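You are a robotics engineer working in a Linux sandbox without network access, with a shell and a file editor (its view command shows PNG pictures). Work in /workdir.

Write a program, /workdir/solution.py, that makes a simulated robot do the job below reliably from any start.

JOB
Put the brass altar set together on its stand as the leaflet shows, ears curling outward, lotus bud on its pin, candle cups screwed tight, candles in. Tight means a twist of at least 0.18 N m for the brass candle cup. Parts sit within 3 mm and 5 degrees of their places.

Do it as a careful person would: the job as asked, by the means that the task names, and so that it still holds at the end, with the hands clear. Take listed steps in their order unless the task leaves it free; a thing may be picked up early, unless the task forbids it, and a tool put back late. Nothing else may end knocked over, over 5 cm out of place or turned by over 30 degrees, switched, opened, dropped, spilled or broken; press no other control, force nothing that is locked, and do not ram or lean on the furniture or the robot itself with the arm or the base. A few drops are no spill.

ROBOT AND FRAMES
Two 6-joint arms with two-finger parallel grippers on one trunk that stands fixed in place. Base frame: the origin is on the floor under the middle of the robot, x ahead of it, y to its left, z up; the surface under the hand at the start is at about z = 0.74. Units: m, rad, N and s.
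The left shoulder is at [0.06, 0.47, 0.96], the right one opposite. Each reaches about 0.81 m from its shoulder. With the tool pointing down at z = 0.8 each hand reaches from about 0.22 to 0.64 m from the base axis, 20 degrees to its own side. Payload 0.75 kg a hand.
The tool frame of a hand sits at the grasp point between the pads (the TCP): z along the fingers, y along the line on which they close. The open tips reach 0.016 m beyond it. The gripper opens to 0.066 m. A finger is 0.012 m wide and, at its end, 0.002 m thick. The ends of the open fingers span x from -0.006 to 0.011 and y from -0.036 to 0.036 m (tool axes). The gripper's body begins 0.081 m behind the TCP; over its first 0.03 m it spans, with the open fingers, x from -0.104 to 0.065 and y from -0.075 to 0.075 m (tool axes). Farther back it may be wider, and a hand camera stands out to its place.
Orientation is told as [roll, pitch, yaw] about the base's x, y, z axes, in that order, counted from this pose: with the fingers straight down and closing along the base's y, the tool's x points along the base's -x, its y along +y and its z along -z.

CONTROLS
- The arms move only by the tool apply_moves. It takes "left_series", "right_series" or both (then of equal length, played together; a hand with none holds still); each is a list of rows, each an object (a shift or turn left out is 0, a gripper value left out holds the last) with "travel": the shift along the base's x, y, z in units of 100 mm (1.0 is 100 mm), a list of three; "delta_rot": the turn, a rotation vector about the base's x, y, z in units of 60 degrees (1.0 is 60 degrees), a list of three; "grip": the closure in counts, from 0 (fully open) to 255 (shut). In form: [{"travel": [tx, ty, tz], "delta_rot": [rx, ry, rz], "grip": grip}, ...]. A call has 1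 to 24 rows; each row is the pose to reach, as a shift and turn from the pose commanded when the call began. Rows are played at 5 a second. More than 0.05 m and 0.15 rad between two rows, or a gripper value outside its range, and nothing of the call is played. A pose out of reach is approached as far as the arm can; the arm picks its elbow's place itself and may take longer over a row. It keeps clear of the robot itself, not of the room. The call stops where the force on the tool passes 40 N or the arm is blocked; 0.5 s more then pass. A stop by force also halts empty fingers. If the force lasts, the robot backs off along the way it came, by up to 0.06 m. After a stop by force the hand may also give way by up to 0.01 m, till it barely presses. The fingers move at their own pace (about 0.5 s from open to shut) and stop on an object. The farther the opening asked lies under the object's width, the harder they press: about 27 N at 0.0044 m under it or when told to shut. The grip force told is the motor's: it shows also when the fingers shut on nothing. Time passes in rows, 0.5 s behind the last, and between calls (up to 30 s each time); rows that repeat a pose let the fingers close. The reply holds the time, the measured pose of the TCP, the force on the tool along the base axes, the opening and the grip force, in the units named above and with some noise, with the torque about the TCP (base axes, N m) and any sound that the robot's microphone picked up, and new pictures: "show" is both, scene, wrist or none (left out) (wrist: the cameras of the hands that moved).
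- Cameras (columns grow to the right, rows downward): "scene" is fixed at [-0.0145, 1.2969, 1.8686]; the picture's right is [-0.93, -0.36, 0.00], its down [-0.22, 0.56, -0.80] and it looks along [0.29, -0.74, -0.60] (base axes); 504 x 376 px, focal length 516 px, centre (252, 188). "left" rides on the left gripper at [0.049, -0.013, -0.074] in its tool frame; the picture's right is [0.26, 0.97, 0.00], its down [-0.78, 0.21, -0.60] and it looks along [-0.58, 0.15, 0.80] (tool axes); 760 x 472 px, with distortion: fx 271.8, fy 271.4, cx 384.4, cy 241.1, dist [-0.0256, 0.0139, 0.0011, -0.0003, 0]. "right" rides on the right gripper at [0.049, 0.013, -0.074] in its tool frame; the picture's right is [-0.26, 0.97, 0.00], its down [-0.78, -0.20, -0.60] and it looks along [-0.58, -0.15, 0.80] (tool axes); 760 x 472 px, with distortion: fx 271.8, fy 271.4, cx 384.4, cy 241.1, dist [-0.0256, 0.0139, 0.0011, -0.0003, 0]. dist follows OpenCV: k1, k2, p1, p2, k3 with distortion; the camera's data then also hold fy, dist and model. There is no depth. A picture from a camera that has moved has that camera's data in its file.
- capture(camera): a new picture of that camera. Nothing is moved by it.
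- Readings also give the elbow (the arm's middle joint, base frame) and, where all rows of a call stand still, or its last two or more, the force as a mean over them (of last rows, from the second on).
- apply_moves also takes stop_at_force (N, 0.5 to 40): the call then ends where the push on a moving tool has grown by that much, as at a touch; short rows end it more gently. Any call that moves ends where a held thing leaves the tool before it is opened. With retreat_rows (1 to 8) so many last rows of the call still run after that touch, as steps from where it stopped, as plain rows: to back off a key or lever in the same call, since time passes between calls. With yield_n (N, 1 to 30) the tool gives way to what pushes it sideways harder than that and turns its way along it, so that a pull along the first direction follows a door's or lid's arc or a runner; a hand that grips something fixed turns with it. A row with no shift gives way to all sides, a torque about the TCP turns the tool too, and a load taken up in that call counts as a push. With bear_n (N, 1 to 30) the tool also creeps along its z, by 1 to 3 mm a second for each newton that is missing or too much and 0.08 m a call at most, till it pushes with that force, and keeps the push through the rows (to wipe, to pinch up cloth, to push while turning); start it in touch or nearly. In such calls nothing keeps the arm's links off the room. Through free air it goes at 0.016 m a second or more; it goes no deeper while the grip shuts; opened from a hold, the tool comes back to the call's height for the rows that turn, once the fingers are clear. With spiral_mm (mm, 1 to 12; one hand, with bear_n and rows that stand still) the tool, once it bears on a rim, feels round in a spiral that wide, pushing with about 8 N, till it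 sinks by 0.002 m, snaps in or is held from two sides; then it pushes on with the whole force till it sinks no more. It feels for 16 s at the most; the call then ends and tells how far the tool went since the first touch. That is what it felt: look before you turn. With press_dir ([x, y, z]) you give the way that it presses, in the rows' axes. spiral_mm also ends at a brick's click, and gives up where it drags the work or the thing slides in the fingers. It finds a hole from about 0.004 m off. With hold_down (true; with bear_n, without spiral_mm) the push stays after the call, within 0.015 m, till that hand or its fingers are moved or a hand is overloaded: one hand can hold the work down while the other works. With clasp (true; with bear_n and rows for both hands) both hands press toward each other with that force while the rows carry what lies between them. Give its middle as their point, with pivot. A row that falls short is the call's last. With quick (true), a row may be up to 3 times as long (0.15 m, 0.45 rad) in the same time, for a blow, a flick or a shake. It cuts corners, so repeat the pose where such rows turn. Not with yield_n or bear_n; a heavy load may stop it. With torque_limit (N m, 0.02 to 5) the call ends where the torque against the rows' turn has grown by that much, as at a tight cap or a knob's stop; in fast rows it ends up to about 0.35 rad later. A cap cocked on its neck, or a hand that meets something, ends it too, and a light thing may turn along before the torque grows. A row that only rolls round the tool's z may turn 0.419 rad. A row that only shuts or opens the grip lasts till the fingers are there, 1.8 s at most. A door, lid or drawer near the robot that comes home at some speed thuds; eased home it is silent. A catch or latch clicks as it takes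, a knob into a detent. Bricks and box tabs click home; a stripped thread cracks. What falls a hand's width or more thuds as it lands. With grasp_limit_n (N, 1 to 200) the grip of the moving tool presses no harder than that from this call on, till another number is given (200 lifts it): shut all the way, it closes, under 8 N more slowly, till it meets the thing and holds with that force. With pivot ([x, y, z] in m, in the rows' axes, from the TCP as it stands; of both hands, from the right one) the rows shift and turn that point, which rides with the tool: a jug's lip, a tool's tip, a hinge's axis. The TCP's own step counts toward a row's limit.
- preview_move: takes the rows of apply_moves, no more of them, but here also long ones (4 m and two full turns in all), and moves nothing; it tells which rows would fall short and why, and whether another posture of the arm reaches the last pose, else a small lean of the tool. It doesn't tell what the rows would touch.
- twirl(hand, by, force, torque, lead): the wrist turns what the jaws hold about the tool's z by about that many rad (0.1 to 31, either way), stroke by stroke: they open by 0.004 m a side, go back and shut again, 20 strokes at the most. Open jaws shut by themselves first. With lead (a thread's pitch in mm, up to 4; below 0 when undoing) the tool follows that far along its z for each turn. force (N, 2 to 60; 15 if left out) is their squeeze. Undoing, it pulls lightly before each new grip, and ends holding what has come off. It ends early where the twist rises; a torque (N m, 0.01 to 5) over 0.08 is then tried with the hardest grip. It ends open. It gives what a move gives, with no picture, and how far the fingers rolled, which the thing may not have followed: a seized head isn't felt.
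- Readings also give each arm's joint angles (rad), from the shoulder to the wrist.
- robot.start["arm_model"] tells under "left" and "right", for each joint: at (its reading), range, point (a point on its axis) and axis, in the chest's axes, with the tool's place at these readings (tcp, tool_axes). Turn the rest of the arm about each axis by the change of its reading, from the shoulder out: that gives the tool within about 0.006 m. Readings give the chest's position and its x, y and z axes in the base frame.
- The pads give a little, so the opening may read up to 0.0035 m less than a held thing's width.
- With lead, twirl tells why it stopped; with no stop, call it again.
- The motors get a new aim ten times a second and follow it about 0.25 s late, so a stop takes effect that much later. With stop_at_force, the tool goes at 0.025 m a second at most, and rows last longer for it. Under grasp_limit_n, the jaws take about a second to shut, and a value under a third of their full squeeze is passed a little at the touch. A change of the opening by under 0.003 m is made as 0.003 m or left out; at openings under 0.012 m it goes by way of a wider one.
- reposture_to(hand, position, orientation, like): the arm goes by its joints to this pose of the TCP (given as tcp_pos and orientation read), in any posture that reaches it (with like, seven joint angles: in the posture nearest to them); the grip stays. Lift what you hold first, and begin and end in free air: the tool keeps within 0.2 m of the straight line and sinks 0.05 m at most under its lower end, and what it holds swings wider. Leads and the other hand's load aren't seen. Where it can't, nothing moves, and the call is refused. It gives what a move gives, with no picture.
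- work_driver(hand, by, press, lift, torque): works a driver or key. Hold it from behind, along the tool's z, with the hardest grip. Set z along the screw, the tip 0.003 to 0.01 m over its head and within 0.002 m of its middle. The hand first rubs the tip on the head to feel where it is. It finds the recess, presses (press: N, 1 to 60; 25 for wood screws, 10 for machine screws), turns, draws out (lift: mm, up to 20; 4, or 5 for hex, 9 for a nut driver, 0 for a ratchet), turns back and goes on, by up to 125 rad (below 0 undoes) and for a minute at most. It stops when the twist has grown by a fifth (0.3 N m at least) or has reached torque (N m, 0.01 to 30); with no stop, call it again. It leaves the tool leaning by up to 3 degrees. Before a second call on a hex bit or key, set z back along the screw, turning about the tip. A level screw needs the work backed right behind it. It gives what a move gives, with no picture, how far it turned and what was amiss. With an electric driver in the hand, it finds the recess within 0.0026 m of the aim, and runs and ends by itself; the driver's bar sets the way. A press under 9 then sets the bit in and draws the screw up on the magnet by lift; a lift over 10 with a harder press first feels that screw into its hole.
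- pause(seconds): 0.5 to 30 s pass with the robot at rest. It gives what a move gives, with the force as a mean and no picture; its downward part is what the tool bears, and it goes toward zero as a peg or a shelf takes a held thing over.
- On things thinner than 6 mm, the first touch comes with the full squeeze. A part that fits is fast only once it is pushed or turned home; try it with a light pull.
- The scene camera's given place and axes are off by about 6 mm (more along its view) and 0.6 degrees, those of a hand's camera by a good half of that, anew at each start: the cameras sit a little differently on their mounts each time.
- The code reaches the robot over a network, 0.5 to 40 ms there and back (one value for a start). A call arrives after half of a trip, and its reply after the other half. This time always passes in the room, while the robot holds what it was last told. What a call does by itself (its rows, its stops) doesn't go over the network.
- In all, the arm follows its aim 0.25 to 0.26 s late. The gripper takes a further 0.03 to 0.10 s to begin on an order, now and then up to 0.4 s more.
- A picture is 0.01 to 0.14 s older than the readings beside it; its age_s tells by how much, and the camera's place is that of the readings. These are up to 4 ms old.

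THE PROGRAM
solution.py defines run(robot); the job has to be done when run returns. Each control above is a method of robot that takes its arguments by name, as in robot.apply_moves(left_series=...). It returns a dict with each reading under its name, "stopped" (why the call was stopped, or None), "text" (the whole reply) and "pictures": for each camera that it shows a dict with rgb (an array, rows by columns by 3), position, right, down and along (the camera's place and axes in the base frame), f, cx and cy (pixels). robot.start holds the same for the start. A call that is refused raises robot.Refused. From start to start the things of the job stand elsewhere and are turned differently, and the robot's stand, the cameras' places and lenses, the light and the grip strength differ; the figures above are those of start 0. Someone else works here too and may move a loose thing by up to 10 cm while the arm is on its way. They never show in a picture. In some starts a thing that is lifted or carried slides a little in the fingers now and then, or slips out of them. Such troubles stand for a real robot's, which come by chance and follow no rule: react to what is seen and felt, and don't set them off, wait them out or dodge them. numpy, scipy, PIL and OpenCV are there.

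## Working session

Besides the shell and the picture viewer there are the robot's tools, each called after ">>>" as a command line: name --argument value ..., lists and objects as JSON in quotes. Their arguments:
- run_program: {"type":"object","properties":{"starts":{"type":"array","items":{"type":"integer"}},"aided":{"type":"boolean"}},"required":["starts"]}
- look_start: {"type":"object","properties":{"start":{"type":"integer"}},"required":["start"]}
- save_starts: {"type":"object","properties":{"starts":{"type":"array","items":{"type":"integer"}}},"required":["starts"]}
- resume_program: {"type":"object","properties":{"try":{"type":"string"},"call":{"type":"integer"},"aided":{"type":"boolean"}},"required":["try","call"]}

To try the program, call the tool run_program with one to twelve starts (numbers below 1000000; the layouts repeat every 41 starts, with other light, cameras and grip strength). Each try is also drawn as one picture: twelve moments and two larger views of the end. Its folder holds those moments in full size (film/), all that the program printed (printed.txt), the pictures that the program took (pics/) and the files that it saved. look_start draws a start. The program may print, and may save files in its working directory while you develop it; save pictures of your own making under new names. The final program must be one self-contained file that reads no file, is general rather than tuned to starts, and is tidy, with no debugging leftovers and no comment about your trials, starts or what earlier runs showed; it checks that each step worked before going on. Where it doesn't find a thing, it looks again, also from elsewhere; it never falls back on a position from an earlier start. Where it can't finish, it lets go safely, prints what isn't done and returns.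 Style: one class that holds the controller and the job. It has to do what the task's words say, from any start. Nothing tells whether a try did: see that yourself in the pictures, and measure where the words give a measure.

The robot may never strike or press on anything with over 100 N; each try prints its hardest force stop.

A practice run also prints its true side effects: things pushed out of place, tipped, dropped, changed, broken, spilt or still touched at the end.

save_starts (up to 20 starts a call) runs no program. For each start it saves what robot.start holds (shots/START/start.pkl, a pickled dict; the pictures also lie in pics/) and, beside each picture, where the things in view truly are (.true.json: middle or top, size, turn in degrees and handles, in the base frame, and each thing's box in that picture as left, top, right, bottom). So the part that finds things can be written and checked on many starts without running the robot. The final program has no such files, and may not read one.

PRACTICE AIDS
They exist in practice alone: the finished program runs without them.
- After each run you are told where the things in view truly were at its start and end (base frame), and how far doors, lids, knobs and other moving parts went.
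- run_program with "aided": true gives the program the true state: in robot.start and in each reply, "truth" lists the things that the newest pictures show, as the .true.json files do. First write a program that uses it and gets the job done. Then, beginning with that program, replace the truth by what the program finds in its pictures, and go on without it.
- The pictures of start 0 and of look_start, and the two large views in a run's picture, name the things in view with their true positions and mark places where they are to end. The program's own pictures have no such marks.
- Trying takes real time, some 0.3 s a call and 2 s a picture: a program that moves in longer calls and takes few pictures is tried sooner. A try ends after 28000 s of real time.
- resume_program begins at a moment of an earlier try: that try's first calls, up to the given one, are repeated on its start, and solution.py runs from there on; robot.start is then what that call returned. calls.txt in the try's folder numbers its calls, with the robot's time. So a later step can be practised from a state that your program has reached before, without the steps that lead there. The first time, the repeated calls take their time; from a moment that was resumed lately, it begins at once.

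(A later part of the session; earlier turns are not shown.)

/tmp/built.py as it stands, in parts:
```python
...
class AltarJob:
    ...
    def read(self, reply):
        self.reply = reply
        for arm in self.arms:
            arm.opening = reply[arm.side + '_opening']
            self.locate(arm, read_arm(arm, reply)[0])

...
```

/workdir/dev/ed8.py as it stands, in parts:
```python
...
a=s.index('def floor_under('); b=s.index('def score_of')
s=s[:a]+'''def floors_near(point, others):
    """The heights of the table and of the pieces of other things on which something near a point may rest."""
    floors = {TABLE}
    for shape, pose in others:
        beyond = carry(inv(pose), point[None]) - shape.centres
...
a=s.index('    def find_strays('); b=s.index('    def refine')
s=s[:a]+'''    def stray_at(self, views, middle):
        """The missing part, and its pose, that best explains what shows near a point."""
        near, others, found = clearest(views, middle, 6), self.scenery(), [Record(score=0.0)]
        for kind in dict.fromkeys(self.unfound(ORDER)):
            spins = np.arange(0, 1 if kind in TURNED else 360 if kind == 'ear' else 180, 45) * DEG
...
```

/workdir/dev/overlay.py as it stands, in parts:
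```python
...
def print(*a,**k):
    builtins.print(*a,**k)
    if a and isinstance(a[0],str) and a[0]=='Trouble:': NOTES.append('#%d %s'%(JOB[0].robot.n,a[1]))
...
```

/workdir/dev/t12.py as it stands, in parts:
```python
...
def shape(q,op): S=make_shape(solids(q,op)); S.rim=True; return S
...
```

View /workdir/dev/v/a.png

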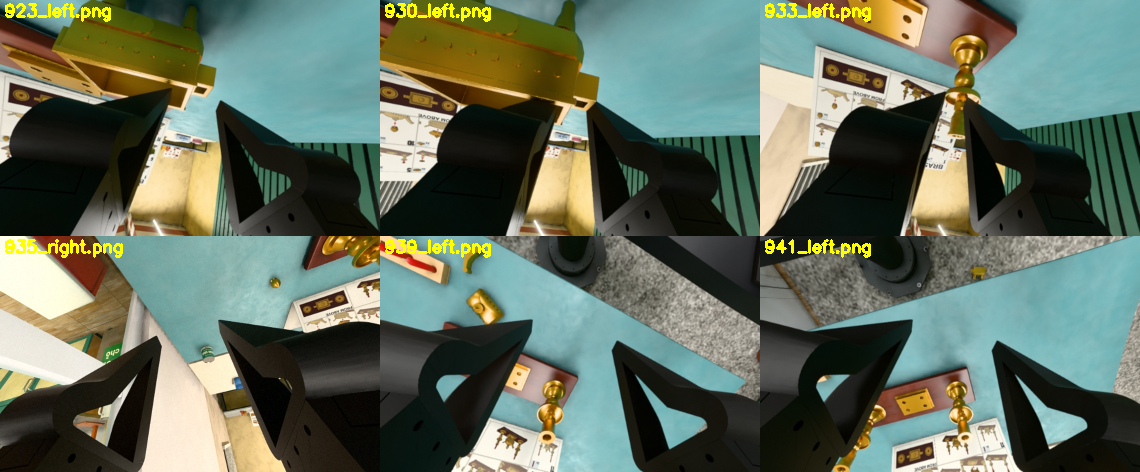

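```bash
cd /workdir; python3 - <<'E'
import re,glob
nb=ns=0
for f in sorted(glob.glob('/workdir/runs/0[2-4]*/printed.txt')):
    L=open(f).read().split('\n')
    for i,l in enumerate(L):
        if l.startswith('PICK pot'):
            j=i+1
            while j<len(L) and not L[j].startswith(('CK','SURVEY','PICK')): j+=1
            S=L[i:j]; g=[re.search(r'open ([\d.]+) force ([\d.]+)',x).groups() for x in S if 'grip #' in x]
            leans=[re.search(r'lean ([\d.]+)',x).group(1) for x in S if 'look #' in x and ' pot ' in x[:24]]
            tr=[x for x in S if x.startswith(('Trouble','FORCED'))]
            if len(g)>1 and float(g[0][0])<45: ns+=1; print(f[14:27],'socket',g[1],' '.join(l.split()[-12:-4]),leans[2:7],tr)
            else:
                nb+=1
                if tr and 'FORCED' not in tr[0]: print(f[14:27],'body',g[1:2],leans[2:7],tr)
print(nb,ns)
E
```

```text
024_start1/pr socket ('20.8', '33.1') [294.4 254.9] cost 3.4 tilt 40 head -167 ['1.0', '0.9', '0.6', '0.7', '0.6'] []
025_start1/pr socket ('20.8', '32.9') [294.4 254.9] cost 3.4 tilt 40 head -167 ['0.9', '0.3', '0.5', '0.6'] []
031_start4/pr socket ('20.7', '32.9') [439.4 324.6] cost 3.2 tilt 20 head -20 ['0.4'] ['Trouble: the left arm has met something']
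037_start90/p body [] [] ['Trouble: the pot is not where it was']
037_start90/p socket ('65.9', '0.1') [345.5 246.7] cost 5.4 tilt 40 head -154 [] ['Trouble: the pot is not where it was']
037_start90/p socket ('65.9', '0.2') 262. ] cost 6.9 tilt 39 head 168 [] ['Trouble: the pot is not where it was']
037_start90/p body [] [] ['Trouble: the pot is not where it was']
037_start95/p socket ('20.9', '25.3') [234.8 91.5] cost 7.3 tilt 20 head -31 ['1.6', '0.4', '0.5', '0.5', '0.1'] []
038_start104/ socket ('20.7', '22.8') [428.6 92.4] cost 8.5 tilt 40 head 12 ['5.5'] ['Trouble: the right arm has met something', 'Trouble: the right arm has met something']
038_start104/ socket ('20.7', '22.6') [396.7 0.5] cost 5.8 tilt 40 head 18 ['0.9', '1.0', '0.6', '0.6', '0.4'] []
038_start131/ socket ('20.7', '32.9') [416.7 153.8] cost 5.8 tilt 40 head 20 ['1.1', '0.5', '1.0', '0.4', '0.4'] []
038_start83/p socket ('20.8', '24.8') [293.9 252.9] cost 6.1 tilt 40 head -167 ['0.8'] ['Trouble: the pot has slipped']
038_start86/p socket ('20.7', '28.2') [439.6 324.2] cost 6.0 tilt 20 head -20 ['0.6', '0.7', '0.5', '0.5', '0.3'] []
038_start92/p socket ('20.7', '32.7') [443.5 66.7] cost 8.2 tilt 40 head 19 ['7.3', '0.6', '0.5', '0.4', '0.1'] []
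040_start124/ socket ('20.7', '25.3') [293.9 252.7] cost 6.1 tilt 40 head -167 ['1.1', '0.7', '0.5', '0.3', '0.5'] []
040_start133/ socket ('20.8', '25.2') [382. 158.5] cost 17.4 tilt 40 head 54 ['3.9'] ['Trouble: the right arm has met something', 'Trouble: the right arm has met something', 'Trouble: the right arm has met something', 'Trouble: the right arm has met something', 'Trouble: the right arm has met something', 'Trouble: the right arm has met something', 'Trouble: the right arm has met something', 'Trouble: the right arm has met something', 'Trouble: the right arm has met something', 'Trouble: the right arm has met something']
041_start57/p body [('51.8', '29.0')] ['0.9'] ['Trouble: the pot has slipped']
041_start57/p socket ('20.8', '29.5') [379. 405.2] cost 3.0 tilt 40 head -134 ['79.7'] ['Trouble: the pot has slipped']
041_start57/p socket ('20.8', '29.4') [355.6 332.2] cost 3.0 tilt 40 head -133 ['80.0'] ['Trouble: the pot has slipped']
041_start57/p socket ('20.8', '29.2') [347.7 312.2] cost 3.0 tilt 40 head -156 ['79.8'] ['Trouble: the pot has slipped']
041_start57/p socket ('20.8', '28.9') [652.5 338.1] cost 4.3 tilt 40 head 16 ['1.0', '0.5', '0.4', '0.4', '0.3'] []
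041_start58/p socket ('20.8', '22.0') [328.1 245.9] cost 6.0 tilt 40 head -63 ['1.3', '0.5', '0.9', '0.2', '0.4'] []
041_start61/p socket ('20.7', '33.6') 212.7] cost 7.3 tilt 40 head -71 -> ['0.7', '0.5', '0.5', '0.8', '0.5'] []
041_start62/p socket ('20.9', '21.6') [329.8 111.9] cost 6.0 tilt 40 head -1 ['1.2', '0.4', '0.7', '0.2', '0.3'] []
041_start65/p socket ('20.7', '33.4') [651.8 197.5] cost 11.8 tilt 40 head -15 ['8.1', '1.9', '0.8', '0.2', '0.4'] []
042_start68/p socket ('20.7', '33.4') [239. -35.4] cost 3.6 tilt 20 head 5 ['1.0'] ['FORCED DROP pot [248.6 -36.4 775.2]', 'Trouble: forced drop of pot']
042_start68/p socket ('20.7', '33.0') [229.9 -39.6] cost 3.5 tilt 20 head 22 ['1.0', '0.2', '0.4', '0.2', '0.2'] []
042_start69/p socket ('20.6', '33.2') [416.1 7.4] cost 6.3 tilt 40 head -4 ['8.8'] ['FORCED DROP pot [411.8 -11.5 768.9]', 'Trouble: forced drop of pot']
042_start69/p socket ('20.6', '33.3') [401.3 -8.6] cost 5.2 tilt 40 head 13 ['0.8', '1.1', '0.9', '0.6', '0.4'] []
048_start0/pr socket ('20.7', '26.7') [374.8 52.4] cost 7.0 tilt 40 head -76 ['1.2', '0.3', '0.4', '2.3', '0.2'] []
048_start10/p socket ('20.8', '27.4') [353. 108.8] cost 9.6 tilt 41 head 19 ['7.1', '1.6', '1.9', '0.3', '0.3'] []
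048_start14/p socket ('20.6', '33.0') 83.5] cost 7.1 tilt 40 head -10 -> ['0.9', '0.8', '0.7', '0.1', '0.4'] []
26 29
```

```bash
cd /workdir; cmp solution.py dev/final_v4.py && cmp solution.py runs/049_start217/solution.py && echo "solution.py is the version that ran"; grep -nE 'open\(|pickle|truth|import (os|sys|time)|savez|imwrite' solution.py; grep -n 'print(' solution.py; grep -c '^class ' solution.py; awk 'length>120' solution.py | wc -l; python3 -c "
import cv2; im=cv2.imread('runs/049_start217/film/'+sorted(__import__('os').listdir('runs/049_start217/film'))[-1]); print(im.shape); h,w=im.shape[:2]; cv2.imwrite('dev/v/a.png',cv2.resize(im[h//6:5*h//6,w//6:5*w//6],None,fx=2.2,fy=2.2,interpolation=cv2.INTER_CUBIC))"
```

```text
solution.py is the version that ran
630:def footprint(shape, axes):
1109:            answer = cv2.filter2D(maps[level], -1, footprint(shape, rest[:3, :3]))
1966:                print('Trouble:', trouble)
1976:        print('Not done: ' + ', '.join(undone) + '.' if undone else 'The altar set stands complete.')
1
0
(400, 640, 3)
```

View /workdir/dev/v/a.png

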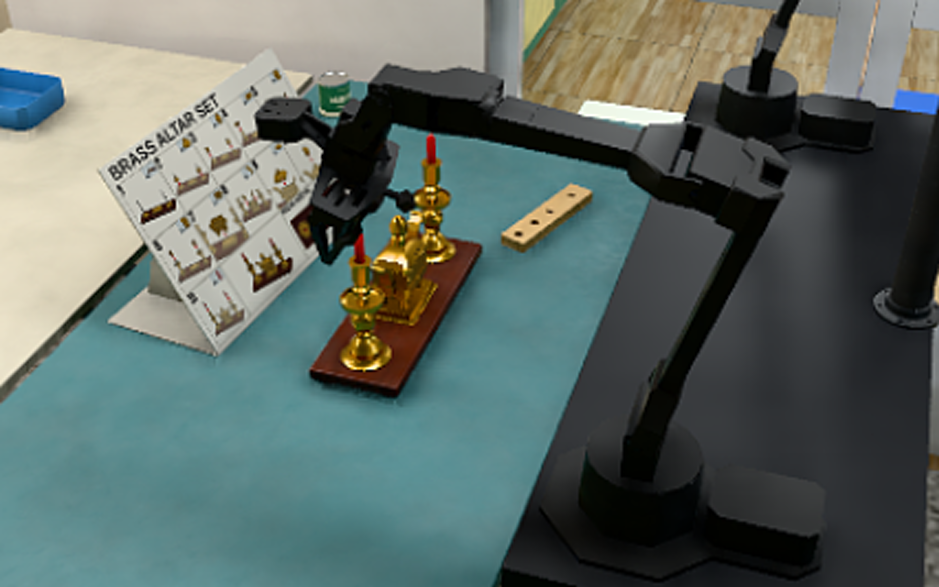

